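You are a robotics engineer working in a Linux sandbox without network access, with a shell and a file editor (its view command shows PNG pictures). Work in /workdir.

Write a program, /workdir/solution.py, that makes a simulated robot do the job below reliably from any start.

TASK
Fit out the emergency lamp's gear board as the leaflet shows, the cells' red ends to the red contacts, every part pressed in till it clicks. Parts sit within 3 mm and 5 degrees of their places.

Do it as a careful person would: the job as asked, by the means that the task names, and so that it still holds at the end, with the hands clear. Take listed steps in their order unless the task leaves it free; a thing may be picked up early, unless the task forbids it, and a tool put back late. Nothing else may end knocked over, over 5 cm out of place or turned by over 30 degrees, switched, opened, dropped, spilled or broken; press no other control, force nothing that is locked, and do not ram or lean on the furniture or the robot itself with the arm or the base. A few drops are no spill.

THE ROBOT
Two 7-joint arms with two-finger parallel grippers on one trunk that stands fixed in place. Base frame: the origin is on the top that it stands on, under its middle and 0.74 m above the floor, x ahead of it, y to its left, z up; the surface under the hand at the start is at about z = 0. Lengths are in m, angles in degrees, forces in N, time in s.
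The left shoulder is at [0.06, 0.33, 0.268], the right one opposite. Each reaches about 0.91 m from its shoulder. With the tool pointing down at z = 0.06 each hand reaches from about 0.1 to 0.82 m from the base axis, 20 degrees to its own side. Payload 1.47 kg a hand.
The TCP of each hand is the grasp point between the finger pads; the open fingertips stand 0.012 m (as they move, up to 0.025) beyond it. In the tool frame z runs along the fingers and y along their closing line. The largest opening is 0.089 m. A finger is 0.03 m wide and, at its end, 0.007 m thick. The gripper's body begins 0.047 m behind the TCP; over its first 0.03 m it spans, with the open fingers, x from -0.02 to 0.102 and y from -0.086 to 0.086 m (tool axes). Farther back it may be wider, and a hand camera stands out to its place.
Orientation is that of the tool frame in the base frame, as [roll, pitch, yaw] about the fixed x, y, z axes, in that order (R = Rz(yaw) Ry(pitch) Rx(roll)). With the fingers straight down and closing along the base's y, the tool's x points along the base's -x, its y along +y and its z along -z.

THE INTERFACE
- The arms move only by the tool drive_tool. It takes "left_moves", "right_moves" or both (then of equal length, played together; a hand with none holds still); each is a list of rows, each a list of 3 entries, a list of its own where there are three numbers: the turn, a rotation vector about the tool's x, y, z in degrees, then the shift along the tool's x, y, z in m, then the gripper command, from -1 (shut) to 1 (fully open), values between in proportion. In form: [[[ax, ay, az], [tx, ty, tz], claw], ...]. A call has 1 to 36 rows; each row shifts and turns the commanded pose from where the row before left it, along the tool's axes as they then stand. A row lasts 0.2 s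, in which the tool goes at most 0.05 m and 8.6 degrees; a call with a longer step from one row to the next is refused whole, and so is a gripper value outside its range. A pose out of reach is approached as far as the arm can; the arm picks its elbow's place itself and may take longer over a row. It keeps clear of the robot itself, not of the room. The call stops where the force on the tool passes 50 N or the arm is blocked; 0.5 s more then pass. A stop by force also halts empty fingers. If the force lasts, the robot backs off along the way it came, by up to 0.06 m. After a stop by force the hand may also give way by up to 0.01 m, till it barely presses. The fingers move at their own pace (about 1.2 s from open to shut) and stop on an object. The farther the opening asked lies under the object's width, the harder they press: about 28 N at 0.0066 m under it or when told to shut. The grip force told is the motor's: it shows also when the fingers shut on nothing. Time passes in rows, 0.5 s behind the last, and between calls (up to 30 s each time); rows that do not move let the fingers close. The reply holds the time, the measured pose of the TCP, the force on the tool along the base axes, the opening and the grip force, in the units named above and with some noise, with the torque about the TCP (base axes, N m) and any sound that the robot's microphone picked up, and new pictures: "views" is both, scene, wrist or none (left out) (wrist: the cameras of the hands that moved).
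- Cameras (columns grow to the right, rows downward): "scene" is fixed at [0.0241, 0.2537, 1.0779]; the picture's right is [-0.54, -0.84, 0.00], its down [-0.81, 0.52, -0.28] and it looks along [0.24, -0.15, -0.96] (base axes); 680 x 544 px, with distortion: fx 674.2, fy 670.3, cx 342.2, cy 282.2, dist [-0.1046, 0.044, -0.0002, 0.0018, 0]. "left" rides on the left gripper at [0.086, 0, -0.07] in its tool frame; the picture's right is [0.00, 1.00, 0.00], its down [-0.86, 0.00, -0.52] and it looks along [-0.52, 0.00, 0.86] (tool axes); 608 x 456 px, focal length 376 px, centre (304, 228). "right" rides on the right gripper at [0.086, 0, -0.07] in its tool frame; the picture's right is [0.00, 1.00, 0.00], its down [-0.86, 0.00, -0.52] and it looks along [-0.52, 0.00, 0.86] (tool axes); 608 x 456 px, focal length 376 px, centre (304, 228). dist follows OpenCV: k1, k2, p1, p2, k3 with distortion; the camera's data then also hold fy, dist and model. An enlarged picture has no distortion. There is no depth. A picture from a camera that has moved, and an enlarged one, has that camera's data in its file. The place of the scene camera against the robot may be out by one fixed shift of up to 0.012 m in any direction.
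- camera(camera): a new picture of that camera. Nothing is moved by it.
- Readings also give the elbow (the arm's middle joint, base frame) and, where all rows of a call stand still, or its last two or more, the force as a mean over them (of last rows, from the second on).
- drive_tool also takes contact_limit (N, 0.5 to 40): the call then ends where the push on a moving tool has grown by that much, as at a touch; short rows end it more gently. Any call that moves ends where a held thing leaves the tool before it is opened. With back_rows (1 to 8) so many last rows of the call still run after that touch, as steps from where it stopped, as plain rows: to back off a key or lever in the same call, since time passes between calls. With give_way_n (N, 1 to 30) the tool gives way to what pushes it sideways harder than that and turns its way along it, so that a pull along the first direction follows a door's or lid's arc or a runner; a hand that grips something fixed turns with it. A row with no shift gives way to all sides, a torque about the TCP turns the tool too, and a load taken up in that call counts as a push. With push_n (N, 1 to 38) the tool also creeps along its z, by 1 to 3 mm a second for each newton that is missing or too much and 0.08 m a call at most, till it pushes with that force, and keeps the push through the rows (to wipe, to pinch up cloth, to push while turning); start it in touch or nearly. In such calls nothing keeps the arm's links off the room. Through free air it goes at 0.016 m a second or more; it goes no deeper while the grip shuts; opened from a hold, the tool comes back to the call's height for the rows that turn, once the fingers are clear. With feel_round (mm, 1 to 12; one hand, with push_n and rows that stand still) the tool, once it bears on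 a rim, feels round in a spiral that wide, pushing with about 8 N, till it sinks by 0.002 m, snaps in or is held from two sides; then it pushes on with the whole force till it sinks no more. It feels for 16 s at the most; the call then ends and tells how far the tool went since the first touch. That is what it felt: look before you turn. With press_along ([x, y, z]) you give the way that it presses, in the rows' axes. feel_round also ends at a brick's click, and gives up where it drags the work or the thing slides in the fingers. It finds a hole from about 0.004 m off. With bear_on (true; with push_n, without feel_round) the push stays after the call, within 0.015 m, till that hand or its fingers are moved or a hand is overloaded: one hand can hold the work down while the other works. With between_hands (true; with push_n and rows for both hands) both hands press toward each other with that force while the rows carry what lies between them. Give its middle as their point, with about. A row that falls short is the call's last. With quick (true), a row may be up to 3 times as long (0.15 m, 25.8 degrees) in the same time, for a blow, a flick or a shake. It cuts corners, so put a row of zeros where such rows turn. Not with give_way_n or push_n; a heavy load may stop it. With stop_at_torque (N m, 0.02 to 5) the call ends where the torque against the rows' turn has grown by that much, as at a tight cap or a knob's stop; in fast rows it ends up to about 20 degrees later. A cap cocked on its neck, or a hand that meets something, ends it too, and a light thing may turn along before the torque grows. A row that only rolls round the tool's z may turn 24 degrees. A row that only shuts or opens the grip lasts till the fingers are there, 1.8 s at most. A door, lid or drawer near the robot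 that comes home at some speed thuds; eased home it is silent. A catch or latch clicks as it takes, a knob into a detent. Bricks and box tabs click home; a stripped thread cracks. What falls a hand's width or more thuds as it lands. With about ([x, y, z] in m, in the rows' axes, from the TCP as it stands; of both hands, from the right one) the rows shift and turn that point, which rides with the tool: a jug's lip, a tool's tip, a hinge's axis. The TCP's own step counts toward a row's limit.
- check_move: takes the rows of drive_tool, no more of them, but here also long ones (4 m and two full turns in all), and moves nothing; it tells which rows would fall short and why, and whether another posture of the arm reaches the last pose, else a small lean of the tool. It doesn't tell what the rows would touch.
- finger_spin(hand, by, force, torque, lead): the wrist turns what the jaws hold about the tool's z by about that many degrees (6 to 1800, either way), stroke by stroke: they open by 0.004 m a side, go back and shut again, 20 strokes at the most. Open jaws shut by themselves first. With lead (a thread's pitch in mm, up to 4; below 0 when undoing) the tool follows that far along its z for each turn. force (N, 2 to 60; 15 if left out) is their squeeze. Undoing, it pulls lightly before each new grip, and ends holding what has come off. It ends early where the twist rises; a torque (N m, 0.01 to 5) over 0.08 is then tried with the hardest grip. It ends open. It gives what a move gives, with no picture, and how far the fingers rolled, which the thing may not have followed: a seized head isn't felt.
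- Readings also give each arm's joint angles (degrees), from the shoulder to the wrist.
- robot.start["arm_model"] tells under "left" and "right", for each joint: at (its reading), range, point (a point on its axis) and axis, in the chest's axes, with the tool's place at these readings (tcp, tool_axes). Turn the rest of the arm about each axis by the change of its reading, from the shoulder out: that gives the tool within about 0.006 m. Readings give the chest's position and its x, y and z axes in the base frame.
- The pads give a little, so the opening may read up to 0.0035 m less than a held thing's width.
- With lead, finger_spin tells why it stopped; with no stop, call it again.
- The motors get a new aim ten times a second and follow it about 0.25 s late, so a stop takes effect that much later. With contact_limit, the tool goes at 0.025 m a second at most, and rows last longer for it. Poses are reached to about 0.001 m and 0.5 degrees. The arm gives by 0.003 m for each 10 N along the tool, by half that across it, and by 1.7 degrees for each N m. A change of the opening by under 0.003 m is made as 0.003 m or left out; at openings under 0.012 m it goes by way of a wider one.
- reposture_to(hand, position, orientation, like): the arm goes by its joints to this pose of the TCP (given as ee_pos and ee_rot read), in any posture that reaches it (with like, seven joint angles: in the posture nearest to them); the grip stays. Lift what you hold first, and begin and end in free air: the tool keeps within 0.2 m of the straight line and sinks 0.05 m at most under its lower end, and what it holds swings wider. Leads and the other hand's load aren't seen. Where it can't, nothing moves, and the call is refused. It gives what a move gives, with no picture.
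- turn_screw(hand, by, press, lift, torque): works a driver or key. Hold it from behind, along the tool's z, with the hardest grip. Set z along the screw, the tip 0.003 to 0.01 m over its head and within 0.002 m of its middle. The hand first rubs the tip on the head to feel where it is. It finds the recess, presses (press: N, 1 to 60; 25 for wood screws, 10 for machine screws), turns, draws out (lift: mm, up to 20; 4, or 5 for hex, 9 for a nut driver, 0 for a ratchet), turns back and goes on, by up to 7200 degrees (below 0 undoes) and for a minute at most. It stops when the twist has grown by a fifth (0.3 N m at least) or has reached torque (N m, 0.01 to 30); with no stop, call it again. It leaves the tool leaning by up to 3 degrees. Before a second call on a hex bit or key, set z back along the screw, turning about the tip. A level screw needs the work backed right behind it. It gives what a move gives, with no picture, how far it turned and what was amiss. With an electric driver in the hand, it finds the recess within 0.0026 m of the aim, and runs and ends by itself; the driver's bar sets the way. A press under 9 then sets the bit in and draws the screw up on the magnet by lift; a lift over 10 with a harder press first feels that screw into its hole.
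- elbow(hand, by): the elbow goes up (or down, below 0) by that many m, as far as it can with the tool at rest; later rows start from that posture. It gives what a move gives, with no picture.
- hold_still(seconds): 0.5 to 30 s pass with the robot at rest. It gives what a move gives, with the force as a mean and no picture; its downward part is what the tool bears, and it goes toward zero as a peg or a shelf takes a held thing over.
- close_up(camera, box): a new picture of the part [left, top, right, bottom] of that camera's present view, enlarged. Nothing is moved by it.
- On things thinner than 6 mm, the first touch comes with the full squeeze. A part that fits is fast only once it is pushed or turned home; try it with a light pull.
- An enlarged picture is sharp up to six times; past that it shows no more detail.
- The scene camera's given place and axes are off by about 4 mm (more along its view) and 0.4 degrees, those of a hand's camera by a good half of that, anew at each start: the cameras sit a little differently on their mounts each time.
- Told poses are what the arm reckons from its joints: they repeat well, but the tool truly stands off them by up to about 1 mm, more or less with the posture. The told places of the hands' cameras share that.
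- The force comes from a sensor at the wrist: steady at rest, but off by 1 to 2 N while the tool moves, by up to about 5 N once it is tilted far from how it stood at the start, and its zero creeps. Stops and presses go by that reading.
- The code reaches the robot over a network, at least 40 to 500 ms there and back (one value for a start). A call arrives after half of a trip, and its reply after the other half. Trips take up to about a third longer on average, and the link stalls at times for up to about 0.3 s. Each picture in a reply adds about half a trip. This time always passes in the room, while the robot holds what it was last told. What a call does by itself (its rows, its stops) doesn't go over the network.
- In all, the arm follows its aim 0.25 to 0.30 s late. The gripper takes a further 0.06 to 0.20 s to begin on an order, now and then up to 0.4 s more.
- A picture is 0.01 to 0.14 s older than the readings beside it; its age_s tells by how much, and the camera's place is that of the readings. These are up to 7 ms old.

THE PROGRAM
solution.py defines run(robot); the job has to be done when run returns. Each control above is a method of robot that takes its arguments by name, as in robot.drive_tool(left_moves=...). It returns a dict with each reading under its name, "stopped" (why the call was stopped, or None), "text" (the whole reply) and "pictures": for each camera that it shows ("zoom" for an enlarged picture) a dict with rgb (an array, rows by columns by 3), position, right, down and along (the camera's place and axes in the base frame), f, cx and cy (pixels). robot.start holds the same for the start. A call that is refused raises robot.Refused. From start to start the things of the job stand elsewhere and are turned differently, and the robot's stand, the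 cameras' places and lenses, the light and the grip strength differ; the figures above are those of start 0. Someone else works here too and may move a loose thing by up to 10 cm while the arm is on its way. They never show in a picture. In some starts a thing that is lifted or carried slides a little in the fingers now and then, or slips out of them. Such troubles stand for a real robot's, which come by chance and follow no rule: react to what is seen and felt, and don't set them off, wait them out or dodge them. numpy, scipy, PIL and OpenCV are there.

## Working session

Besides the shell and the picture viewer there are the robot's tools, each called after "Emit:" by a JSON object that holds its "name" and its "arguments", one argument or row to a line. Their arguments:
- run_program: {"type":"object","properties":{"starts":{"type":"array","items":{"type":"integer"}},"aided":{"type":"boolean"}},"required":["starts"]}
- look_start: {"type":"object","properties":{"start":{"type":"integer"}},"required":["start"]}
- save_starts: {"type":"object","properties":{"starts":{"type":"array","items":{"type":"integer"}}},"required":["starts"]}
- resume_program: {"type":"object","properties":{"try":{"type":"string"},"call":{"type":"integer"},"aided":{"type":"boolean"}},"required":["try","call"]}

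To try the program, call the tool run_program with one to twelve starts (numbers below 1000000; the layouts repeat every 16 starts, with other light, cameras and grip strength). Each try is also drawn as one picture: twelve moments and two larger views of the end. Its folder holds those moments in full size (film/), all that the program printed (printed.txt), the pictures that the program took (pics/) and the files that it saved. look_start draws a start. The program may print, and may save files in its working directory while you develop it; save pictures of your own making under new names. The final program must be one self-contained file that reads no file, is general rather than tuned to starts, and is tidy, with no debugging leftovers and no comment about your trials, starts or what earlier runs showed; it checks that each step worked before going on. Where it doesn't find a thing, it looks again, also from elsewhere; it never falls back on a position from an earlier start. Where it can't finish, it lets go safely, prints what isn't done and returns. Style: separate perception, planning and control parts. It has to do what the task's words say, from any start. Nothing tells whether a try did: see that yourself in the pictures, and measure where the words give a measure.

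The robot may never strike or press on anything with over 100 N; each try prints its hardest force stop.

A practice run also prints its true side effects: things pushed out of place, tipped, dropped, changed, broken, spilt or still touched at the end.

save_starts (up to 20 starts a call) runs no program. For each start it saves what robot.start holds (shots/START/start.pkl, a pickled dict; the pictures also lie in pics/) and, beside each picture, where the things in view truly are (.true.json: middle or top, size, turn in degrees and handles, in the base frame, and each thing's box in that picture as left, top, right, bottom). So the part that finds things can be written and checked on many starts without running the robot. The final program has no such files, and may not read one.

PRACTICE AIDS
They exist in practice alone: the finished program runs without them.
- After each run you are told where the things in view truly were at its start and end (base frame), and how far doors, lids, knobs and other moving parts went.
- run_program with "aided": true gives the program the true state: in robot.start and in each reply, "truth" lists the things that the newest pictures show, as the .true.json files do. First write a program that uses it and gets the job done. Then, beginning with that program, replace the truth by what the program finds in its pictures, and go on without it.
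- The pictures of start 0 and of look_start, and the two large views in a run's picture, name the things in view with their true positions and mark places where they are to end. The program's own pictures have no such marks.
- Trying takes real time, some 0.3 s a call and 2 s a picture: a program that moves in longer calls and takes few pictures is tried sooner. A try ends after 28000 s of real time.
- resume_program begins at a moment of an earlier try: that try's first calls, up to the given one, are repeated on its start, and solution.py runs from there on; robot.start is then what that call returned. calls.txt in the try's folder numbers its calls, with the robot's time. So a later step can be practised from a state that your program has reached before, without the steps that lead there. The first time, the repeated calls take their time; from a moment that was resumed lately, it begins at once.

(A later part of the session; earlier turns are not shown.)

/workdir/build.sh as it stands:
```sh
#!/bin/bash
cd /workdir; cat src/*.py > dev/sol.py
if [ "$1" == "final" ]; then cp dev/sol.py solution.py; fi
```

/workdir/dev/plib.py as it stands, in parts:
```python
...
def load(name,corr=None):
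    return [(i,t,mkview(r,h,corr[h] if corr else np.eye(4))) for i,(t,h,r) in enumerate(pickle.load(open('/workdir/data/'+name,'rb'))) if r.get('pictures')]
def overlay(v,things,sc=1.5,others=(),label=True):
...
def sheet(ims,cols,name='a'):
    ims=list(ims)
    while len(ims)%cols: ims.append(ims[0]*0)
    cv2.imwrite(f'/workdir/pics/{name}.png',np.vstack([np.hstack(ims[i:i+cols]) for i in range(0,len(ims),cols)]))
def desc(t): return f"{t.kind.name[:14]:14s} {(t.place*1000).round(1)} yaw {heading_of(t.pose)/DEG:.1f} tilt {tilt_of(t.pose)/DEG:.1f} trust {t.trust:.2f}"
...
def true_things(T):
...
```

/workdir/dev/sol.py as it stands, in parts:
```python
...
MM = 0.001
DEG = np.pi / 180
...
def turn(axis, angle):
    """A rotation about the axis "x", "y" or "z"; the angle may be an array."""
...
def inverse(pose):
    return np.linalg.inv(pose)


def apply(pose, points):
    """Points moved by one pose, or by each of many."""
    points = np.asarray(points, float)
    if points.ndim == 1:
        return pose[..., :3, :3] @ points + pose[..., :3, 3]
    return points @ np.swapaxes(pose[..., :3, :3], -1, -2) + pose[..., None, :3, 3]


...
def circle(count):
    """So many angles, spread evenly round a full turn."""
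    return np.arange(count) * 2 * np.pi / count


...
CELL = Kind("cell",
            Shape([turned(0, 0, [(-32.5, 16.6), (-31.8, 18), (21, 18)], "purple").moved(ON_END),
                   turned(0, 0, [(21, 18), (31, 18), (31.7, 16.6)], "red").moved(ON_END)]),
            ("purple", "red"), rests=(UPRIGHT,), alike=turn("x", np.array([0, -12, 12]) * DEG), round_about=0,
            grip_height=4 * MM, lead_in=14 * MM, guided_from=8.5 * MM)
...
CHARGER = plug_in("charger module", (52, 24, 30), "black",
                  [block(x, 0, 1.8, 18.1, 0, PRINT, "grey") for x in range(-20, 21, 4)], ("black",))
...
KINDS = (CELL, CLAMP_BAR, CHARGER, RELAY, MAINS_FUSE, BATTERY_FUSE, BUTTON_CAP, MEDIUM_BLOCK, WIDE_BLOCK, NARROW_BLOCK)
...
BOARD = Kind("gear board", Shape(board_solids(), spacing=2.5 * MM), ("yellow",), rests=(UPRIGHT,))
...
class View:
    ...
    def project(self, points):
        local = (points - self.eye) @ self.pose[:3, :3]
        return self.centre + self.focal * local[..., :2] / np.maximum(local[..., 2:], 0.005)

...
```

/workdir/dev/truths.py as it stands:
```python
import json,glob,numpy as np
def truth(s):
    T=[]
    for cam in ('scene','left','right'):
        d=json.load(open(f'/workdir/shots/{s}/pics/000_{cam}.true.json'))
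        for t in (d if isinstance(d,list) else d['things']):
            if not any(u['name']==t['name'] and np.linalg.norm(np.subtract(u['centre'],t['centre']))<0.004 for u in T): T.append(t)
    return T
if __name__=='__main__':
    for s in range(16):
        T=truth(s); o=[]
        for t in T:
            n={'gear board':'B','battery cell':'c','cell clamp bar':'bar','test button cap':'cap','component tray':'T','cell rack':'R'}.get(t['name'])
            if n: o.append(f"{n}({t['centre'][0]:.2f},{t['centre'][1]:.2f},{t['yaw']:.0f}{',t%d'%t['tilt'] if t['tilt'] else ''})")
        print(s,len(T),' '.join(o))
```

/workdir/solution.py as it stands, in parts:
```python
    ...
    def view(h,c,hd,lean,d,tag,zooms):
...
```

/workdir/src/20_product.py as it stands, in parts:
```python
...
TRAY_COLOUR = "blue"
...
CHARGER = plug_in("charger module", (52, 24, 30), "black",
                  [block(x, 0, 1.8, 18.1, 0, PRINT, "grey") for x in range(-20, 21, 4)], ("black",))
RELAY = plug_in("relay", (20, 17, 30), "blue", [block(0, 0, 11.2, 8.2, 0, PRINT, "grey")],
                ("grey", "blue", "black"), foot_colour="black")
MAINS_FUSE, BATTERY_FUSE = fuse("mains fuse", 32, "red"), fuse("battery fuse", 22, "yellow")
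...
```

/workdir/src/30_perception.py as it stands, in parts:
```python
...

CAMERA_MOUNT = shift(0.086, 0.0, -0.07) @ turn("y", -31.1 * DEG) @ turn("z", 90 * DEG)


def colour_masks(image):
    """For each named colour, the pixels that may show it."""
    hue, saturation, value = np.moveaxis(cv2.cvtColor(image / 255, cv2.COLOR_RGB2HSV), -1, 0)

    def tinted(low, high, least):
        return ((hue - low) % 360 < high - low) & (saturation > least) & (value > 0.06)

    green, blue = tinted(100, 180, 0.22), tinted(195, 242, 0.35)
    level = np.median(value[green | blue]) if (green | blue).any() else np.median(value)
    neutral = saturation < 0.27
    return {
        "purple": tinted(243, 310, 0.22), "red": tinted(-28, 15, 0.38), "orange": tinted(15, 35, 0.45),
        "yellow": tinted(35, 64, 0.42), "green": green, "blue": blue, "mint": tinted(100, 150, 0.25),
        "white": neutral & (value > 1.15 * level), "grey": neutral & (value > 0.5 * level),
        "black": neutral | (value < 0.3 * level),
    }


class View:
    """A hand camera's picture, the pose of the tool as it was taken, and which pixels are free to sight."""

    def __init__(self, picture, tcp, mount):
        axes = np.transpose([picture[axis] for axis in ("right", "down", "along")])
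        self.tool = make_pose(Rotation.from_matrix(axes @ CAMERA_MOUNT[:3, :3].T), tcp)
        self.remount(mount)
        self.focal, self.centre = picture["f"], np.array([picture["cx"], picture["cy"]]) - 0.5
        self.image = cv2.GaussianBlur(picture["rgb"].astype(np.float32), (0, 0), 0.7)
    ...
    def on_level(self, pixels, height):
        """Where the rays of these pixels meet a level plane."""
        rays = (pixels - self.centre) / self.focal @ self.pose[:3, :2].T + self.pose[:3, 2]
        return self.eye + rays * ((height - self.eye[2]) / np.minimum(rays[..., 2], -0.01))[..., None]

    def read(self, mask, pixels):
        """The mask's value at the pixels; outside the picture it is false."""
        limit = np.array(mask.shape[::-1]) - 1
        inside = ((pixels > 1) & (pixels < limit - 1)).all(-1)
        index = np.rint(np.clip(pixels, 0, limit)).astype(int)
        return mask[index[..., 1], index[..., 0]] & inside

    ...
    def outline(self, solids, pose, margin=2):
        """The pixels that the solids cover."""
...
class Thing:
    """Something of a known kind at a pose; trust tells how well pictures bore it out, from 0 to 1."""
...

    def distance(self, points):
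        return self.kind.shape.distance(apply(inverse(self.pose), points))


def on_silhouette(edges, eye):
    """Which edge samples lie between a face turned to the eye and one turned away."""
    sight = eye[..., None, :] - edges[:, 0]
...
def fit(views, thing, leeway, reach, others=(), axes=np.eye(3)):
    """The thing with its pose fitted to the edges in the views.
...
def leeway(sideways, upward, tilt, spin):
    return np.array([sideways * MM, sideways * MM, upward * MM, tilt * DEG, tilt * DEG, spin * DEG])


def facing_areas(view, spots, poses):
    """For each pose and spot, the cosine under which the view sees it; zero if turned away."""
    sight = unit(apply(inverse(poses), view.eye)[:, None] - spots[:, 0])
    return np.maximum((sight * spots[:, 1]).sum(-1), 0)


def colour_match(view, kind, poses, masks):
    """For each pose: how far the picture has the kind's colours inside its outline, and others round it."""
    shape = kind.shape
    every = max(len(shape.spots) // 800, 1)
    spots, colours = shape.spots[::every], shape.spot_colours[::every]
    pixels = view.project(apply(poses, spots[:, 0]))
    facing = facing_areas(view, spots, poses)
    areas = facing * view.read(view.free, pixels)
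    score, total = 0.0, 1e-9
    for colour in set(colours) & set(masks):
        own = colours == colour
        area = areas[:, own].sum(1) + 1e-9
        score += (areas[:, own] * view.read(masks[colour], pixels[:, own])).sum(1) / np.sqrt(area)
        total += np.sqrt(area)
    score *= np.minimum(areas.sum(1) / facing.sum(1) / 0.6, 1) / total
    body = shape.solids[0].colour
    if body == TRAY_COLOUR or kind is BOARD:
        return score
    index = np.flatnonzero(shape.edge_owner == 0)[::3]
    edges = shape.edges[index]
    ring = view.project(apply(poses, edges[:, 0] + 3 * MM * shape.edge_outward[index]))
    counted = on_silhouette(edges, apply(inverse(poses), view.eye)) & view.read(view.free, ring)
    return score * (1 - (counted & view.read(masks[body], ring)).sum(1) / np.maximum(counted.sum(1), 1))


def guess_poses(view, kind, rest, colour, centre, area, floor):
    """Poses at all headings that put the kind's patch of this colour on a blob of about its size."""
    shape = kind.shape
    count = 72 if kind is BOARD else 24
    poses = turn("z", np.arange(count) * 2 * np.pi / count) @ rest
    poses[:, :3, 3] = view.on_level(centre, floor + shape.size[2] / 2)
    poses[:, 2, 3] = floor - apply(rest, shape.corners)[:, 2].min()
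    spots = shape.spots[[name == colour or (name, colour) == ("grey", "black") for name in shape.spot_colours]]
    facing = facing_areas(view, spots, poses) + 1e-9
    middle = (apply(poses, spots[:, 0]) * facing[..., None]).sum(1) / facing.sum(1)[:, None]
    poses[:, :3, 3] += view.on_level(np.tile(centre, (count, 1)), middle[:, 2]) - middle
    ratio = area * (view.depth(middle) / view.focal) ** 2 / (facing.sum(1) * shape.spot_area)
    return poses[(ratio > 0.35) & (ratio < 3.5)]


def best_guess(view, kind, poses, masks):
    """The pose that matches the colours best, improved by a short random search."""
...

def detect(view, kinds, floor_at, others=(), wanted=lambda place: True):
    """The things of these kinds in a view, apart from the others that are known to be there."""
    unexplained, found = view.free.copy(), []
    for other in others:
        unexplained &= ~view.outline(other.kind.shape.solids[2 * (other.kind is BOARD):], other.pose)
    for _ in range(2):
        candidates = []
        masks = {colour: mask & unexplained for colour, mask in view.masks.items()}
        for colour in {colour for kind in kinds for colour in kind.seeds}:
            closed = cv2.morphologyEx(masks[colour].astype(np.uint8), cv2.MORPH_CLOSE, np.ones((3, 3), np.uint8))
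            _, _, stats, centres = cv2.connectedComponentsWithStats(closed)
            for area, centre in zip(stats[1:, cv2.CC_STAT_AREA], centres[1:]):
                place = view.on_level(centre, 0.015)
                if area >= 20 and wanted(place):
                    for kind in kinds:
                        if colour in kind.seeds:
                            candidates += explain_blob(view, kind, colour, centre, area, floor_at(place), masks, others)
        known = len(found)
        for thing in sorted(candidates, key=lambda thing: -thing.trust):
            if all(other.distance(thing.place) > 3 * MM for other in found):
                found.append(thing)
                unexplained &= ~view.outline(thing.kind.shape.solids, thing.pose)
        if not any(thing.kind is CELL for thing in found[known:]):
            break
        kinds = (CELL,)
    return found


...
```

```bash
cd /workdir && python3 - <<'E'
p='src/30_perception.py'
s=open(p).read()
a=s.index('def colour_masks'); b=s.index('class View')
s=s[:a]+'''def filled_patches(mask, least):
    """The convex outlines of the mask's patches that have at least so many pixels."""
    filled = np.zeros(mask.shape, np.uint8)
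    for contour in cv2.findContours(mask.astype(np.uint8), cv2.RETR_EXTERNAL, cv2.CHAIN_APPROX_SIMPLE)[0]:
        if cv2.contourArea(contour) > least:
            cv2.fillConvexPoly(filled, cv2.convexHull(contour), 1)
    return filled > 0


def colour_masks(image):
    """For each named colour, the pixels that may show it. The tray throws blue light on what stands in it."""
    hue, saturation, value = np.moveaxis(cv2.cvtColor(image / 255, cv2.COLOR_RGB2HSV), -1, 0)

    def tinted(low, high, least):
        return ((hue - low) % 360 < high - low) & (saturation > least) & (value > 0.06)

    def brightness(mask):
        return np.median(value[mask] if mask.any() else value)

    green, blue = tinted(100, 195, 0.22), tinted(195, 242, 0.35)
    tray = filled_patches(blue, 4000)
    level = np.where(tray, 0.6 * brightness(blue), brightness(green))
    neutral = saturation < 0.27
    return {
        "purple": tinted(243, 305, 0.22), "red": tinted(-50, 15, 0.38), "orange": tinted(15, 35, 0.45),
        "yellow": tinted(35, 64, 0.3), "green": green, "blue": blue, "mint": tinted(100, 140, 0.25) | (green & tray),
        "white": neutral & (value > 1.15 * level), "grey": neutral & (value > 0.5 * level),
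        "black": neutral | (value < 0.65 * level),
    }


'''+s[b:]
a=s.index('def detect(')
s=s[:a]+'''def blobs(mask):
    """Middle and area of each patch in a mask."""
    closed = cv2.morphologyEx(mask.astype(np.uint8), cv2.MORPH_CLOSE, np.ones((3, 3), np.uint8))
    _, _, stats, centres = cv2.connectedComponentsWithStats(closed)
    return [(centre, area) for centre, area in zip(centres[1:], stats[1:, cv2.CC_STAT_AREA]) if area >= 20]


def judged(view, thing, masks):
    """The thing with its trust lowered by as much as its colours fail to show."""
    return replace(thing, trust=thing.trust * colour_match(view, thing.kind, thing.pose[None], masks)[0])


def explain_blob(view, kind, rest, colour, centre, area, masks, others):
    """The ways in which a thing of this kind, resting in this way, accounts for a blob."""
    poses = guess_poses(view, kind, rest, colour, centre, area)
    pose, match = best_guess(view, kind, poses, masks) if len(poses) else (None, 0)
    if match < 0.5:
        return []
    nearly_square = kind.round_about is None and kind.shape.size[0] < 1.3 * kind.shape.size[1]
    poses = [pose, pose @ turn("z", np.pi / 2)] if nearly_square else [pose]
    return [judged(view, fit([view], Thing(kind, pose), resting_leeway(kind), 3 * MM, others), masks) for pose in poses]


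def detect(view, kinds, others=(), expected=(), wanted=lambda place: True, tipped=False):
    """The things of these kinds in a view, apart from the others that are known to be there.

    Expected things are tried where they were last seen. With tipped, things on their sides are sought too.
    """
    unexplained, found = view.free.copy(), []
    for other in others:
        unexplained &= ~view.outline(other.kind.shape.solids[2 * (other.kind is BOARD):], other.pose)
    candidates = [judged(view, fit([view], thing, resting_leeway(thing.kind), 3 * MM, others), view.masks)
                  for thing in expected]
    while kinds:
        masks = {colour: mask & unexplained for colour, mask in view.masks.items()}
        seeds = {colour: blobs(masks[colour]) for kind in kinds for colour in kind.seeds}
        for kind in kinds:
            for rest, colour in itertools.product(kind.rests if tipped else kind.rests[:1], kind.seeds):
                for centre, area in seeds[colour]:
                    if wanted(view.on_level(centre, 0.015)):
                        candidates += explain_blob(view, kind, rest, colour, centre, area, masks, others)
        known = len(found)
        for thing in sorted(candidates, key=lambda thing: -thing.trust):
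            if thing.trust > LEAST_TRUST and not any(thing.overlaps(other) for other in found):
                found.append(thing)
                unexplained &= ~view.outline(thing.kind.shape.solids, thing.pose)
        # Cells that touch make one blob, so what is left of it is tried again.
        kinds, candidates = {thing.kind for thing in found[known:]} & {CELL}, []
    return found
'''
s=s.replace('''def guess_poses(view, kind, rest, colour, centre, area, floor):''','''def guess_poses(view, kind, rest, colour, centre, area):''')
s=s.replace('''    count = 72 if kind is BOARD else 24
    poses = turn("z", np.arange(count) * 2 * np.pi / count) @ rest
''','''    count, floor = (72, 0.0) if kind is BOARD else (24, USUAL_FLOOR)
    poses = turn("z", circle(count)) @ rest
''')
s=s.replace('''poses[:, 2, 3] = floor - apply(rest, shape.corners)[:, 2].min()''','''poses[:, 2, 3] = floor - apply(rest, shape.corners)[:, 2].min() * (kind is not BOARD)''')
s=s.replace('''def facing_areas(''','''def resting_leeway(kind):
    """The doubt in a rough pose; a cell may lie aslant on the rack's pegs."""
    return leeway(5, 0.3, 0.3, 10) if kind is BOARD else leeway(5, 3, 6 if kind is CELL else 2, 10)


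def facing_areas(''')
s=s.replace('''    def distance(self, points):
        return self.kind.shape.distance(apply(inverse(self.pose), points))
''','''    def distance(self, points):
        return self.kind.shape.distance(apply(inverse(self.pose), points))

    def overlaps(self, other):
        return min(self.distance(other.place), other.distance(self.place)) < 3 * MM
''')
s=s.replace('''@ turn("z", 90 * DEG)

''','''@ turn("z", 90 * DEG)
USUAL_FLOOR = 3 * MM  # between the table's top and the floors of tray and rack
LEAST_TRUST = 0.4

''',1)
open(p,'w').write(s)
E
./build.sh && cd dev && cat > t4.py <<'E'
from plib import *
V=[(i,t,v) for i,t,v in load('tray6.pkl') if v.focal<400]
ims=[]
for i,t,v in V:
    t0=time.time()
    B=detect(v,(BOARD,)) if t=='board' else []
    t1=time.time()
    F=detect(v,KINDS,B)
    print(i,t,round(t1-t0,2),round(time.time()-t1,2))
    for f in B+F: print('   ',desc(f))
    ims.append(overlay(v,B+F,1))
sheet(ims[1:],3)
E
python3 t4.py
```

```text
0 rack 0.0 0.23
    cell           [269.  384.6  13.2] yaw -98.6 tilt 1.1 trust 0.89
2 rack 0.0 0.32
    cell           [271.  385.4  12.2] yaw -99.2 tilt 1.7 trust 1.00
5 tray 0.0 1.18
    narrow termina [ 275.7 -294.4   16. ] yaw 121.4 tilt 0.6 trust 0.94
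    medium termina [ 304.  -202.3   14.5] yaw -66.1 tilt 1.2 trust 0.92
    battery fuse   [ 247.6 -236.1   15.6] yaw 114.4 tilt 0.8 trust 0.89
    mains fuse     [ 274.8 -140.1   15. ] yaw -59.7 tilt 1.1 trust 0.88
    relay          [ 333.3 -105.2   19.2] yaw -61.6 tilt 1.1 trust 0.81
    wide terminal  [ 212.8 -172.4   14.9] yaw -57.2 tilt 1.2 trust 0.81
    relay          [ 334.5 -260.7   18. ] yaw -64.0 tilt 1.1 trust 0.80
    cell           [113.5 169.2  10.5] yaw -146.7 tilt 1.2 trust 0.76
12 tray 0.0 0.92
    medium termina [ 306.2 -203.4   14.1] yaw 113.2 tilt 0.7 trust 0.86
    battery fuse   [ 248.  -237.7   14.2] yaw 116.6 tilt 0.8 trust 0.85
    mains fuse     [ 276.3 -141.5   14.2] yaw -60.7 tilt 1.0 trust 0.84
    relay          [ 336.6 -262.1   18.2] yaw 117.1 tilt 0.5 trust 0.81
    narrow termina [ 276.9 -294.9   14.8] yaw 120.1 tilt 0.1 trust 0.79
    wide terminal  [ 213.2 -173.6   13.8] yaw 121.5 tilt 0.6 trust 0.68
    relay          [ 335.1 -105.    17.8] yaw 117.9 tilt 0.6 trust 0.67
    charger module [ 387.9 -207.8   18.4] yaw -63.1 tilt 0.1 trust 0.66
19 tray 0.0 1.07
    mains fuse     [ 277.7 -138.5   16.3] yaw 119.2 tilt 0.6 trust 0.95
    medium termina [ 307.3 -200.6   14.7] yaw 112.6 tilt 0.5 trust 0.95
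    relay          [ 337.3 -258.8   19.1] yaw 116.1 tilt 1.3 trust 0.92
    wide terminal  [ 215.7 -171.5   14.2] yaw 121.6 tilt 0.7 trust 0.89
    battery fuse   [ 250.2 -233.5   15.9] yaw 113.8 tilt 0.8 trust 0.74
    relay          [ 335.2 -102.4   19.5] yaw 118.3 tilt 0.3 trust 0.70
    medium termina [ 278.3 -294.1   13.1] yaw -68.5 tilt 1.7 trust 0.60
    charger module [ 389.9 -204.3   18.9] yaw -58.0 tilt 2.7 trust 0.51
26 tray 0.0 1.0
    narrow termina [ 274.  -291.4   16.3] yaw -58.7 tilt 0.6 trust 0.98
    wide terminal  [ 213.3 -169.9   13.8] yaw -57.8 tilt 0.6 trust 0.97
    battery fuse   [ 246.7 -234.2   16.9] yaw 113.8 tilt 0.2 trust 0.96
    medium termina [ 303.9 -200.5   15.4] yaw -67.2 tilt 0.2 trust 0.95
    mains fuse     [ 275.3 -138.7   15.2] yaw -60.4 tilt 0.4 trust 0.92
    relay          [ 333.  -102.4   18.7] yaw -62.5 tilt 0.4 trust 0.82
    relay          [ 334.5 -259.    18.8] yaw 115.2 tilt 0.5 trust 0.77
33 tray 0.0 1.0
    mains fuse     [ 276.2 -142.3   15.4] yaw -59.9 tilt 0.3 trust 0.93
    battery fuse   [ 248.6 -237.1   15.5] yaw 113.9 tilt 0.9 trust 0.90
    narrow termina [ 275.9 -295.1   14.7] yaw -59.5 tilt 0.0 trust 0.88
    wide terminal  [ 214.2 -173.9   15. ] yaw 122.7 tilt 1.3 trust 0.87
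    medium termina [ 305.2 -203.5   13.9] yaw -67.5 tilt 0.5 trust 0.87
    relay          [ 335.5 -262.5   18.2] yaw -64.0 tilt 0.6 trust 0.81
    relay          [ 334.3 -106.2   19.2] yaw 117.1 tilt 0.1 trust 0.77
    charger module [ 388.8 -206.6   18.7] yaw -62.8 tilt 1.6 trust 0.63
40 board 0.11 0.4
    gear board     [326.2 122.9  -0.2] yaw -100.2 tilt 0.1 trust 0.68
    cell           [119.9 172.3  12.9] yaw -151.7 tilt 1.4 trust 0.82
    narrow termina [ 211.2 -167.7   15.1] yaw 121.4 tilt 0.4 trust 0.61
41 board 0.28 0.58
    gear board     [326.7 125.7  -0.2] yaw -100.2 tilt 0.2 trust 0.79
    medium termina [ 220.8 -166.3   14.8] yaw -82.5 tilt 0.6 trust 0.42
42 board 0.14 0.39
    gear board     [323.9 124.7  -0.5] yaw -100.2 tilt 0.3 trust 0.76
    cell           [267.9 388.2  11.4] yaw -99.0 tilt 0.8 trust 0.84
    clamp bar      [409.1 328.7   9.9] yaw 98.6 tilt 1.4 trust 0.81
    medium termina [510.2  62.7  14.3] yaw 4.7 tilt 0.5 trust 0.42
```

```bash
cd /workdir/dev && cat > t6.py <<'E'
from plib import *
from truths import truth
V=[(i,t,v) for i,t,v in load('tray6.pkl') if v.focal<400 and t=='tray']
ch=[t for t in true_things(truth(6)) if t.kind is CHARGER][0]
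ims=[]
for i,t,v in V:
    f=fit([v],ch,leeway(5,3,2,10),3*MM); print(i,desc(f),colour_match(v,CHARGER,f.pose[None],v.masks))
    im=overlay(v,[f],1,label=False); m=np.dstack([v.masks['black'],v.masks['grey'],v.masks['grey']]).astype(np.uint8)*255
    u=v.project(f.place).astype(int).clip([80,80],[528,376])
    ims.append(np.vstack([cv2.resize(x[u[1]-80:u[1]+80,u[0]-80:u[0]+80],None,fx=2,fy=2) for x in (v.rgb[:,:,::-1],im,m)]))
sheet(ims,5)
E
python3 t6.py
```

```text
5 charger module [ 385.5 -207.3   19. ] yaw -63.2 tilt 0.2 trust 1.00 [0.5965]
12 charger module [ 387.9 -207.8   18.4] yaw -63.1 tilt 0.1 trust 0.90 [0.7295]
19 charger module [ 388.2 -205.2   18.9] yaw -62.5 tilt 0.3 trust 0.97 [0.5701]
26 charger module [ 386.8 -204.5   17.8] yaw -63.0 tilt 0.8 trust 0.95 [0.7545]
33 charger module [ 386.6 -208.2   18. ] yaw -62.9 tilt 0.1 trust 1.00 [0.6038]
```

View /workdir/pics/a.png

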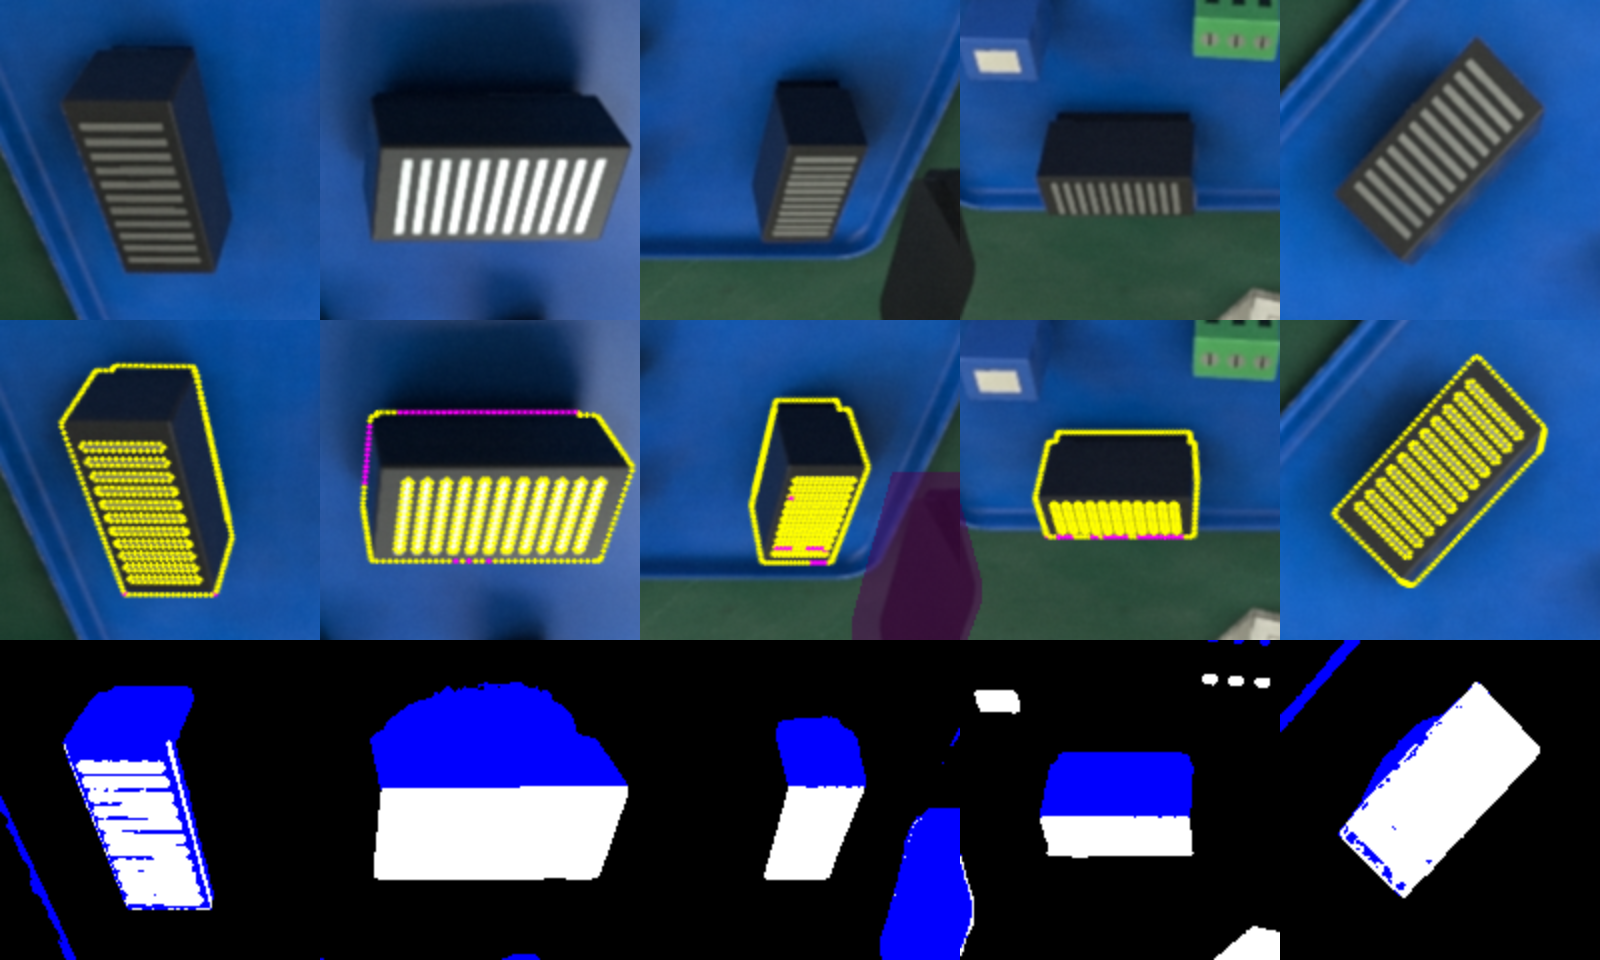

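```bash
cd /workdir && python3 - <<'E'
p='src/30_perception.py'
s=open(p).read()
s=s.replace('''    def brightness(mask):
        return np.median(value[mask] if mask.any() else value)

    green, blue = tinted(100, 195, 0.22), tinted(195, 242, 0.35)
    tray = filled_patches(blue, 4000)
    level = np.where(tray, 0.6 * brightness(blue), brightness(green))
    neutral = saturation < 0.27
''','''    green, blue = tinted(100, 195, 0.22), tinted(195, 242, 0.35)
    tray, neutral = filled_patches(blue, 4000), saturation < 0.27
    table_level, tray_level = (np.median(value[mask] if mask.any() else value) for mask in (green & ~tray, blue))
    level = np.where(tray, 0.5 * tray_level, table_level)
''')
s=s.replace('''"black": neutral | (value < 0.65 * level),''','''"black": neutral | (value < np.where(tray, 1.1, 0.65) * level),''')
s=s.replace('''"grey": neutral & (value > 0.5 * level),''','''"grey": neutral & (value > 0.3 * level),''')
s=s.replace('''    spots = shape.spots[[name == colour or (name, colour) == ("grey", "black") for name in shape.spot_colours]]
''','''    black_tops = (shape.spot_colours == "black") & (shape.spots[:, 1] @ rest[2, :3] > 0.9)
    spots = shape.spots[(shape.spot_colours == colour) | (black_tops & (colour == "grey"))]
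''')
s=s.replace('if body == TRAY_COLOUR or kind is BOARD:','if body in (TRAY_COLOUR, "black") or kind is BOARD:')
open(p,'w').write(s)
p='src/20_product.py'
s=open(p).read()
s=s.replace('for x in range(-20, 21, 4)], ("black",))','for x in range(-20, 21, 4)], ("grey",))')
s=s.replace('("grey", "blue", "black"), foot','("grey", "blue"), foot')
open(p,'w').write(s)
E
./build.sh && cd dev && python3 t4.py | grep -v -E "fuse|termina"
```

```text
0 rack 0.0 0.18
    cell           [269.  384.6  13.2] yaw -98.6 tilt 1.1 trust 0.89
2 rack 0.0 0.24
    cell           [271.  385.4  12.2] yaw -99.2 tilt 1.7 trust 1.00
5 tray 0.0 0.93
    charger module [ 385.5 -207.3   19. ] yaw 116.8 tilt 0.2 trust 0.94
    relay          [ 333.3 -105.3   19.2] yaw -61.7 tilt 1.1 trust 0.83
    relay          [ 334.6 -260.8   18.1] yaw 115.8 tilt 1.2 trust 0.79
    cell           [113.5 169.2  10.5] yaw -146.7 tilt 1.2 trust 0.76
12 tray 0.0 0.64
    charger module [ 387.9 -207.8   18.4] yaw 116.9 tilt 0.1 trust 0.85
    relay          [ 336.6 -262.2   18.2] yaw 117.0 tilt 0.5 trust 0.84
    relay          [ 335.1 -105.    17.8] yaw 117.9 tilt 0.6 trust 0.72
19 tray 0.0 0.85
    relay          [ 337.3 -258.8   19.1] yaw 116.1 tilt 1.3 trust 0.92
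    charger module [ 388.3 -205.2   18.9] yaw 117.5 tilt 0.3 trust 0.88
    relay          [ 335.2 -102.4   19.5] yaw 118.0 tilt 0.3 trust 0.79
    button cap     [ 716.8 -288.    12.3] yaw -30.6 tilt 0.3 trust 0.42
26 tray 0.0 0.85
    relay          [ 333.1 -102.4   18.7] yaw -62.5 tilt 0.4 trust 0.84
    relay          [ 334.3 -259.    19. ] yaw 115.3 tilt 0.5 trust 0.77
33 tray 0.0 0.7
    relay          [ 334.3 -106.2   19.3] yaw 117.1 tilt 0.2 trust 0.82
    relay          [ 335.5 -262.5   18. ] yaw -64.5 tilt 0.7 trust 0.81
    charger module [ 388.8 -206.6   18.8] yaw 117.1 tilt 1.6 trust 0.67
40 board 0.11 0.24
    gear board     [326.2 122.9  -0.2] yaw -100.2 tilt 0.1 trust 0.68
    cell           [119.9 172.3  12.9] yaw -151.7 tilt 1.4 trust 0.82
41 board 0.28 0.36
    gear board     [326.7 125.7  -0.2] yaw -100.2 tilt 0.2 trust 0.79
42 board 0.14 0.31
    gear board     [323.9 124.7  -0.5] yaw -100.2 tilt 0.3 trust 0.76
    cell           [267.9 388.2  11.4] yaw -99.0 tilt 0.8 trust 0.84
    clamp bar      [409.1 328.7   9.9] yaw 98.6 tilt 1.4 trust 0.81
```

```bash
cd /workdir && for r in 013 014 015; do echo == $r; head -c 2500 runs/${r}_start14/printed.txt; done; python3 - <<'E'
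import pickle
L=pickle.load(open('/workdir/data/phys14.pkl','rb'))
n=0
for t,h,r in L:
    if r.get('stopped') and n<1: print(t,r['stopped']); print(r['text'][:1500]); n+=1
E
```

```text
== 013
  want [0.3 0.4 0.3] [ 163.8 -113.8    0.   120.6    0.2  173.3   24. ] dq 177.0 dt 3.5
rep left 3.5 [0.2984, 0.4004, 0.2982] [-180.0, -0.2, -139.9] F [-0.3, 0.5, 0.2] w 0.0888 0.0 q [46.1, -64.5, -35.6, 140.3, -31.9, 98.0, -115.8] stopped (left hand): the arm was blocked (forearm on something outside); the commanded pose is now the measured one {'the left forearm leant on something, up to 60 N': '', 'hardest press of base, trunk or arm so far': '59 N', 'stops so far': 1}
  want [ 0.4  -0.    0.16] [ 45.8   5.3  -1.7 122.4   0.2  52.3 140. ] dq 282.0 dt 6.6
rep right 10.1 [0.3999, 0.0004, 0.1595] [-179.9, -0.1, -96.0] F [0.0, -0.3, 0.0] w 0.0888 0.1 q [48.7, 5.4, -4.6, 122.3, 0.3, 52.3, 140.0] None {'hardest press of base, trunk or arm so far': '59 N', 'stops so far': 1}
cmd [0. 0. 0.] err [ 0.21  0.07 -0.1 ] [-0.14  0.01  0.  ] [48.7, 5.4, -4.6, 122.3, 0.3, 52.3, 140.0] 1 0 {}
cmd [ 0.  0. -3.] err [ 0.42  0.01 -0.6 ] [-0.14  0.01  0.  ] [48.7, 5.7, -4.6, 122.5, 0.4, 51.8, 139.9] 1 0 {}
cmd [ 0.  0. -6.] err [0.28 0.15 0.5 ] [-0.14  0.01  0.  ] [48.7, 5.9, -4.5, 122.7, 0.4, 51.5, 139.9] 1 0 {}
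cmd [ 0.  0. -9.] err [ 0.28  0.29 -0.1 ] [-0.14  0.01  0.  ] [48.6, 6.1, -4.5, 123.0, 0.4, 50.9, 139.9] 1 0 {}
cmd [ 0.   0.3 -9. ] err [ 0.14 -0.02 -0.1 ] [-0.14  0.01  0.  ] [48.7, 6.1, -4.5, 123.0, 0.4, 50.9, 139.9] 1 0 {}
cmd [ 0.   0.6 -9. ] err [ 0.14 -0.32 -0.2 ] [-0.14  0.01  0.  ] [48.7, 6.1, -4.5, 123.0, 0.4, 50.9, 139.9] 1 0 {}
cmd [ 0.   0.9 -9. ] err [ 0.55  0.24 -0.  ] [-0.14  0.01  0.  ] [48.7, 6.2, -4.5, 122.9, 0.4, 50.9, 140.0] 1 0 {}
cmd [ 0.   1.2 -9. ] err [ 0.48 -0.13 -0.1 ] [-0.14  0.01  0.  ] [48.7, 6.2, -4.5, 122.9, 0.4, 50.9, 140.0] 1 0 {}
cmd [ 0.   1.5 -9. ] err [ 0.48 -0.43 -0.1 ] [-0.14  0.01  0.  ] [48.7, 6.2, -4.5, 122.9, 0.4, 50.9, 140.0] 1 0 {}
cmd [ 0.   1.8 -9. ] err [ 0.48 -0.73 -0.1 ] [-0.14  0.01  0.  ] [48.7, 6.2, -4.5, 122.9, 0.4, 50.9, 140.0] 1 0 {}
cmd [ 0.   1.5 -9. ] err [ 0.48 -0.43 -0.1 ] [-0.14  0.01  0.  ] [48.7, 6.2, -4.5, 122.9, 0.4, 50.9, 140.0] 1 0 {}
cmd [ 0.   1.2 -9. ] err [ 0.48 -0.13 -0.1 ] [-0.14  0.01  0.  ] [48.7, 6.2, -4.5, 122.9, 0.4, 50.9, 140.0] 1 0 {}
cmd [ 0.   0.9 -9. ] err [ 0.48  0.17 -0.1 ] [-0.14  0.01  0.  ] [48.7, 6.2, -4.5, 122.9, 0.4, 50.9, 140.0] 1 0 {}
cmd [ 0.   0.6 -9. ] err [-0.01 -0.18 -0.2 ] [-0.14  0.01  0.  ] [48.6, 6.1, -4.5, 123.0, 0.4, 50.9, 139.9] 1 0 {}
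cmd [ 0.   0.3 -9. ] err [-0.01  0.12 -0.1 ] [-0.14  0.01  0.  ] [48.6, 6.1, -4.5, 123.0, 0.4, 50.9, 139.9] 1 0 {}
cmd [ 0.  0== 014
  want [ 0.33 -0.06  0.27] [ 45.  -18.3   0.  128.6   0.   69.8 135. ] dq 277.0 dt 6.4
rep right 6.4 [0.3299, -0.0599, 0.2697] [-179.8, 0.1, -89.9] F [-0.1, -0.2, -0.1] w 0.0888 0.1 q [42.6, -18.5, 2.2, 128.8, 0.6, 69.5, 134.3] None {}
Traceback (most recent call last):
  File "solution.py", line 8, in run
    rep(x,'left',aim(p,R,0.28),R)
    ~~~^^^^^^^^^^^^^^^^^^^^^^^^^^
  File "/workdir/dev/xlib.py", line 82, in rep
    q=best(h,p,R); t0=x.r['time_s']; q0=np.array(x.r[h+'_joint angles'])
  File "/workdir/dev/xlib.py", line 80, in best
    return q[np.argmin(abs(q[:,2])*0.3+abs(q[:,4]))]
             ~~~~~~~~~^^^^^^^^^^^^^^^^^^^^^^^^^^^^^
ValueError: attempt to get argmin of an empty sequence
== 015
  want [ 0.36 -0.1   0.27] [ 35.7 -19.1   1.5 129.2   0.5  69.9  97. ] dq 239.0 dt 5.6
rep right 5.6 [0.3599, -0.1003, 0.2698] [180.0, 0.1, -60.2] F [0.1, -0.1, -0.1] w 0.0888 0.1 q [39.1, -19.2, -1.5, 129.4, -0.4, 69.8, 98.0] None {}
r left 12.8 [0.3118, -0.017, 0.307] [179.8, 59.2, 120.0] F [-0.2, 0.8, 0.0] w 0.0888 0.0 q [68.2, -37.3, -10.0, 166.5, 21.3, -9.6, 153.9] None {}
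  want [ 0.36 -0.1   0.27] [ 35.7 -19.1   1.5 129.2   0.5  69.9  97. ] dq 3.0 dt 1.1
rep right 13.9 [0.3598, -0.1002, 0.2699] [-180.0, 0.1, -60.1] F [0.0, 0.0, -0.2] w 0.0888 0.0 q [39.1, -19.2, -1.5, 129.4, -0.4, 69.8, 97.9] None {}
grip right 16.0 [0.3598, -0.1003, 0.2698] [-180.0, 0.1, -60.1] F [0.1, -0.2, 0.0] w 0.0181 0.2 q [39.1, -19.2, -1.5, 129.4, -0.4, 69.7, 97.9] None {"right joints allow a turn about the tool's z of": [80.0, -330.0]}
grip right 18.5 [0.3599, -0.1003, 0.2698] [-179.9, 0.1, -60.1] F [0.1, -0.2, 0.0] w 0.0 21.4 q [39.1, -19.2, -1.5, 129.4, -0.4, 69.7, 97.9] None {"right joints allow a turn about the tool's z of": [80.0, -330.0]}
grip right 21.5 [0.3599, -0.1003, 0.2697] [-179.9, 0.1, -60.1] F [-0.2, -0.1, 0.1] w 0.0699 0.0 q [39.1, -19.2, -1.5, 129.4, -0.4, 69.7, 97.9] None {"right joints allow a turn about the tool's z of": [80.0, -330.0]}
  want [ 0.36 -0.1   0.27] [  35.7  -19.1    1.5  129.2    0.5   69.9 -173. ] dq 271.0 dt 7.4
rep right 28.9 [0.3599, -0.0996, 0.2698] [179.9, 0.0, -150.1] F [0.0, -0.1, -0.2] w 0.0699 0.1 q [37.0, -19.1, 0.4, 129.2, 0.2, 69.8, -172.5] None {}
grip right 30.7 [0.36, -0.0996, 0.2698] [179.9, 0.0, -150.2] F [0.0, -0.2, -0.1] w 0.0181 0.0 q [37.0, -19.0, 0.4, 129.2, 0.2, 69.8, -172.5] None {"right joints allow a turn about the tool's z of": [360.0, 0.0]}
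grip right 33.2 [0.36, -0.0996, 0.2698] [179.9, 0.0, -150.2] F [0.0, -0.1, 0.0] w 0.0 21.5 q [37.0, -19.0, 0.4, 129.2, 0.2, 69.8, -172.5] None {"right joints allow a turn about the tool's z of": [360.0, 0.0]}
grip right 36.4 [0.36, -0.0996, 0.2697] [179.9, 0.0, -150.2] F [0.1, -0.4, 0.0] w 0.0695 0.0 q [37.0, -19.0, 0.4, 129.3, 0.2, 69.8, -172.5] None {"right joints allow a turn about the tool's z of": [360.0, 0.0]}
touch stopped in row 7 (left hand): the force on the tool changed by as much as was asked; the commanded pose now lies on the row's line, as far along as the tool got
time_s: 30.3
left_ee_pos: [0.3879, 0.1068, 0.049]
left_ee_rot: [179.9, 0.3, 83.7]
left_contact_force: [-0.2, 0.1, -1.0]
left_torque: [-0.09, -0.09, -0.03]
left_gripper_width: 0.0181
left_gripper_force: 28.0
left_joint angles: [24.1, 5.9, 9.8, 144.3, -1.6, 29.7, 119.0]
left_elbow: [0.1309, 0.2878, 0.554]
right_ee_pos: [0.2997, -0.3605, 0.3505]
right_ee_rot: [-179.9, 0.0, -179.9]
right_contact_force: [-0.1, -0.1, -0.3]
right_torque: [0.02, -0.01, 0.0]
right_gripper_width: 0.0888
right_gripper_force: 0.1
right_joint angles: [61.8, -64.6, -32.4, 131.2, -30.5, 106.9, -143.2]
right_elbow: [-0.0311, -0.56, 0.4339]
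left joints allow a turn about the tool's z of: [300.0, -50.0]
chest position: [-0.0001, -0.0, 0.2679]
chest axes: [[1.0, 0.0, 0.0], [0.0, 1.0, 0.0], [0.0, 0.0, 1.0]]
stopped in row 7 (left hand): the force on the tool changed by as much as was asked; the commanded pose now lies on the row's line, as far along as the tool got
```

```bash
cd /workdir && for r in 010 011 012; do echo == $r; cut -c1-230 runs/${r}_start14/printed.txt | sed 's/q \[[^]]*\]//' | head -n 34; done | head -c 14000; ls runs/012_start14; cat runs/012_start14/calls.txt | tail -n 12 | cut -c1-250
```

```text
== 010
still {} 248.4 [0.3801, 0.0317, 0.0489] [-179.8, 0.0, -96.1] [0.4, -0.3, 0.2] [0.06, 0.08, 0.0] None {} []
push {'push_n': 6, 'give_way_n': 1} 249.8 [0.38, 0.0318, 0.0488] [-179.8, 0.1, -96.1] [-0.6, -0.7, 5.4] [0.05, 0.11, 0.0] None {} []
push {'push_n': 12, 'give_way_n': 1} 251.4 [0.38, 0.0319, 0.0487] [-179.7, 0.1, -96.1] [-1.8, -2.8, 12.8] [-0.04, 0.13, 0.0] None {} []
push {'push_n': 18, 'give_way_n': 1} 252.8 [0.38, 0.0318, 0.0486] [-179.6, 0.3, -96.1] [-2.6, -2.8, 17.6] [-0.07, 0.15, -0.01] None {} []
push {'push_n': 24, 'give_way_n': 1} 254.3 [0.3796, 0.0315, 0.0476] [-179.5, 0.4, -96.1] [-2.4, -2.7, 22.4] [-0.16, 0.18, -0.03] None {'heard': 'snap'} ['heard: snap']
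push {'push_n': 30, 'give_way_n': 1} 255.8 [0.3795, 0.0314, 0.0475] [-179.2, 0.6, -96.1] [-1.6, -1.8, 27.8] [-0.25, 0.13, -0.02] None {} []
push {'push_n': 36, 'give_way_n': 1} 257.3 [0.3794, 0.0312, 0.0473] [-178.9, 1.0, -96.1] [-1.0, -1.6, 33.7] [-0.16, 0.11, 0.0] None {} []
still {} 258.6 [0.3795, 0.0313, 0.0471] [-179.2, 1.0, -96.1] [-0.9, -1.5, 33.2] [-0.16, 0.06, 0.0] None {} []
== 011
still {} 210.1 [0.4162, -0.0397, 0.0516] [-179.9, 0.2, -95.9] [-0.4, 1.7, 0.7] None {}
feel {'push_n': 12, 'feel_round': 3} 223.9 [0.4116, -0.0419, 0.0481] [-179.2, 0.2, -96.0] [0.3, 1.0, 1.3] stopped in row 3 (right hand): it sank and bears again, or is held from two sides; the commanded pose is now the measured on
still {} 225.2 [0.4116, -0.0419, 0.0482] [-179.2, 0.2, -96.0] [0.0, 0.1, 0.8] None {}
push {} 226.6 [0.4117, -0.0416, 0.048] [-179.1, 0.2, -96.0] [-0.3, -0.8, 5.7] None {}
push {} 228.1 [0.4119, -0.0415, 0.0479] [-179.0, 0.4, -96.0] [-1.0, -0.7, 10.7] None {}
push {} 229.6 [0.4118, -0.0416, 0.0479] [-178.7, 0.6, -96.0] [-0.6, 0.0, 15.1] None {}
push {} 231.1 [0.4118, -0.0416, 0.0477] [-178.6, 0.7, -96.0] [-1.6, -1.3, 20.7] None {}
push {} 232.5 [0.4117, -0.0417, 0.0465] [-178.6, 0.7, -96.0] [-0.3, -0.1, 23.7] None {'heard': 'snap'}
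push {} 234.0 [0.4117, -0.0417, 0.0464] [-178.5, 0.8, -96.1] [-0.8, -1.1, 28.9] None {}
push {} 235.5 [0.4116, -0.0418, 0.0463] [-178.3, 1.0, -96.1] [-1.9, -2.9, 34.2] None {}
== 012
still {} 124.1 [0.3711, -0.0664, 0.0535] [-179.9, 0.0, 174.1] [0.0, 0.7, 0.9] None {}
feel {'push_n': 12, 'feel_round': 3} 127.8 [0.3681, -0.0644, 0.0462] [-179.6, 0.4, 174.0] [-0.4, 0.1, 1.2] stopped in row 3 (left hand): it sank and bears again, or is held from two sides; the commanded pose is now the measured on
still {} 129.2 [0.3681, -0.0644, 0.0462] [-179.6, 0.4, 174.0] [-0.5, 0.5, 0.6] None {}
push {} 130.7 [0.3681, -0.0644, 0.0462] [-179.5, 0.4, 174.0] [-1.7, 1.4, 5.5] None {}
push {} 132.2 [0.368, -0.0642, 0.0462] [-179.2, 0.7, 174.0] [-0.5, 0.3, 8.9] None {}
push {} 133.6 [0.3679, -0.0642, 0.0461] [-179.1, 0.8, 173.9] [-1.9, 1.4, 13.8] None {}
push {} 135.1 [0.3679, -0.0641, 0.0461] [-179.1, 1.0, 173.9] [-1.9, 2.4, 19.1] None {}
push {} 136.6 [0.3677, -0.064, 0.046] [-178.9, 1.3, 173.9] [-0.6, 1.7, 22.5] None {}
push {} 138.1 [0.3676, -0.0639, 0.044] [-178.8, 1.4, 173.9] [-0.4, 0.7, 24.6] None {}
push {} 139.5 [0.3673, -0.0638, 0.0424] [-178.5, 1.7, 173.9] [1.9, -2.2, 24.4] None {}
push {} 141.0 [0.367, -0.0637, 0.0388] [-178.6, 1.7, 173.9] [1.6, -3.0, 23.2] None {}
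calls.txt
film
film.png
pics
printed.txt
solution.py
91 122.6 s close_up
92 124.1 s drive_tool
93 127.8 s drive_tool
94 129.2 s drive_tool
95 130.7 s drive_tool
96 132.2 s drive_tool
97 133.6 s drive_tool
98 135.1 s drive_tool
99 136.6 s drive_tool
100 138.1 s drive_tool
101 139.5 s drive_tool
102 141.0 s drive_tool
```

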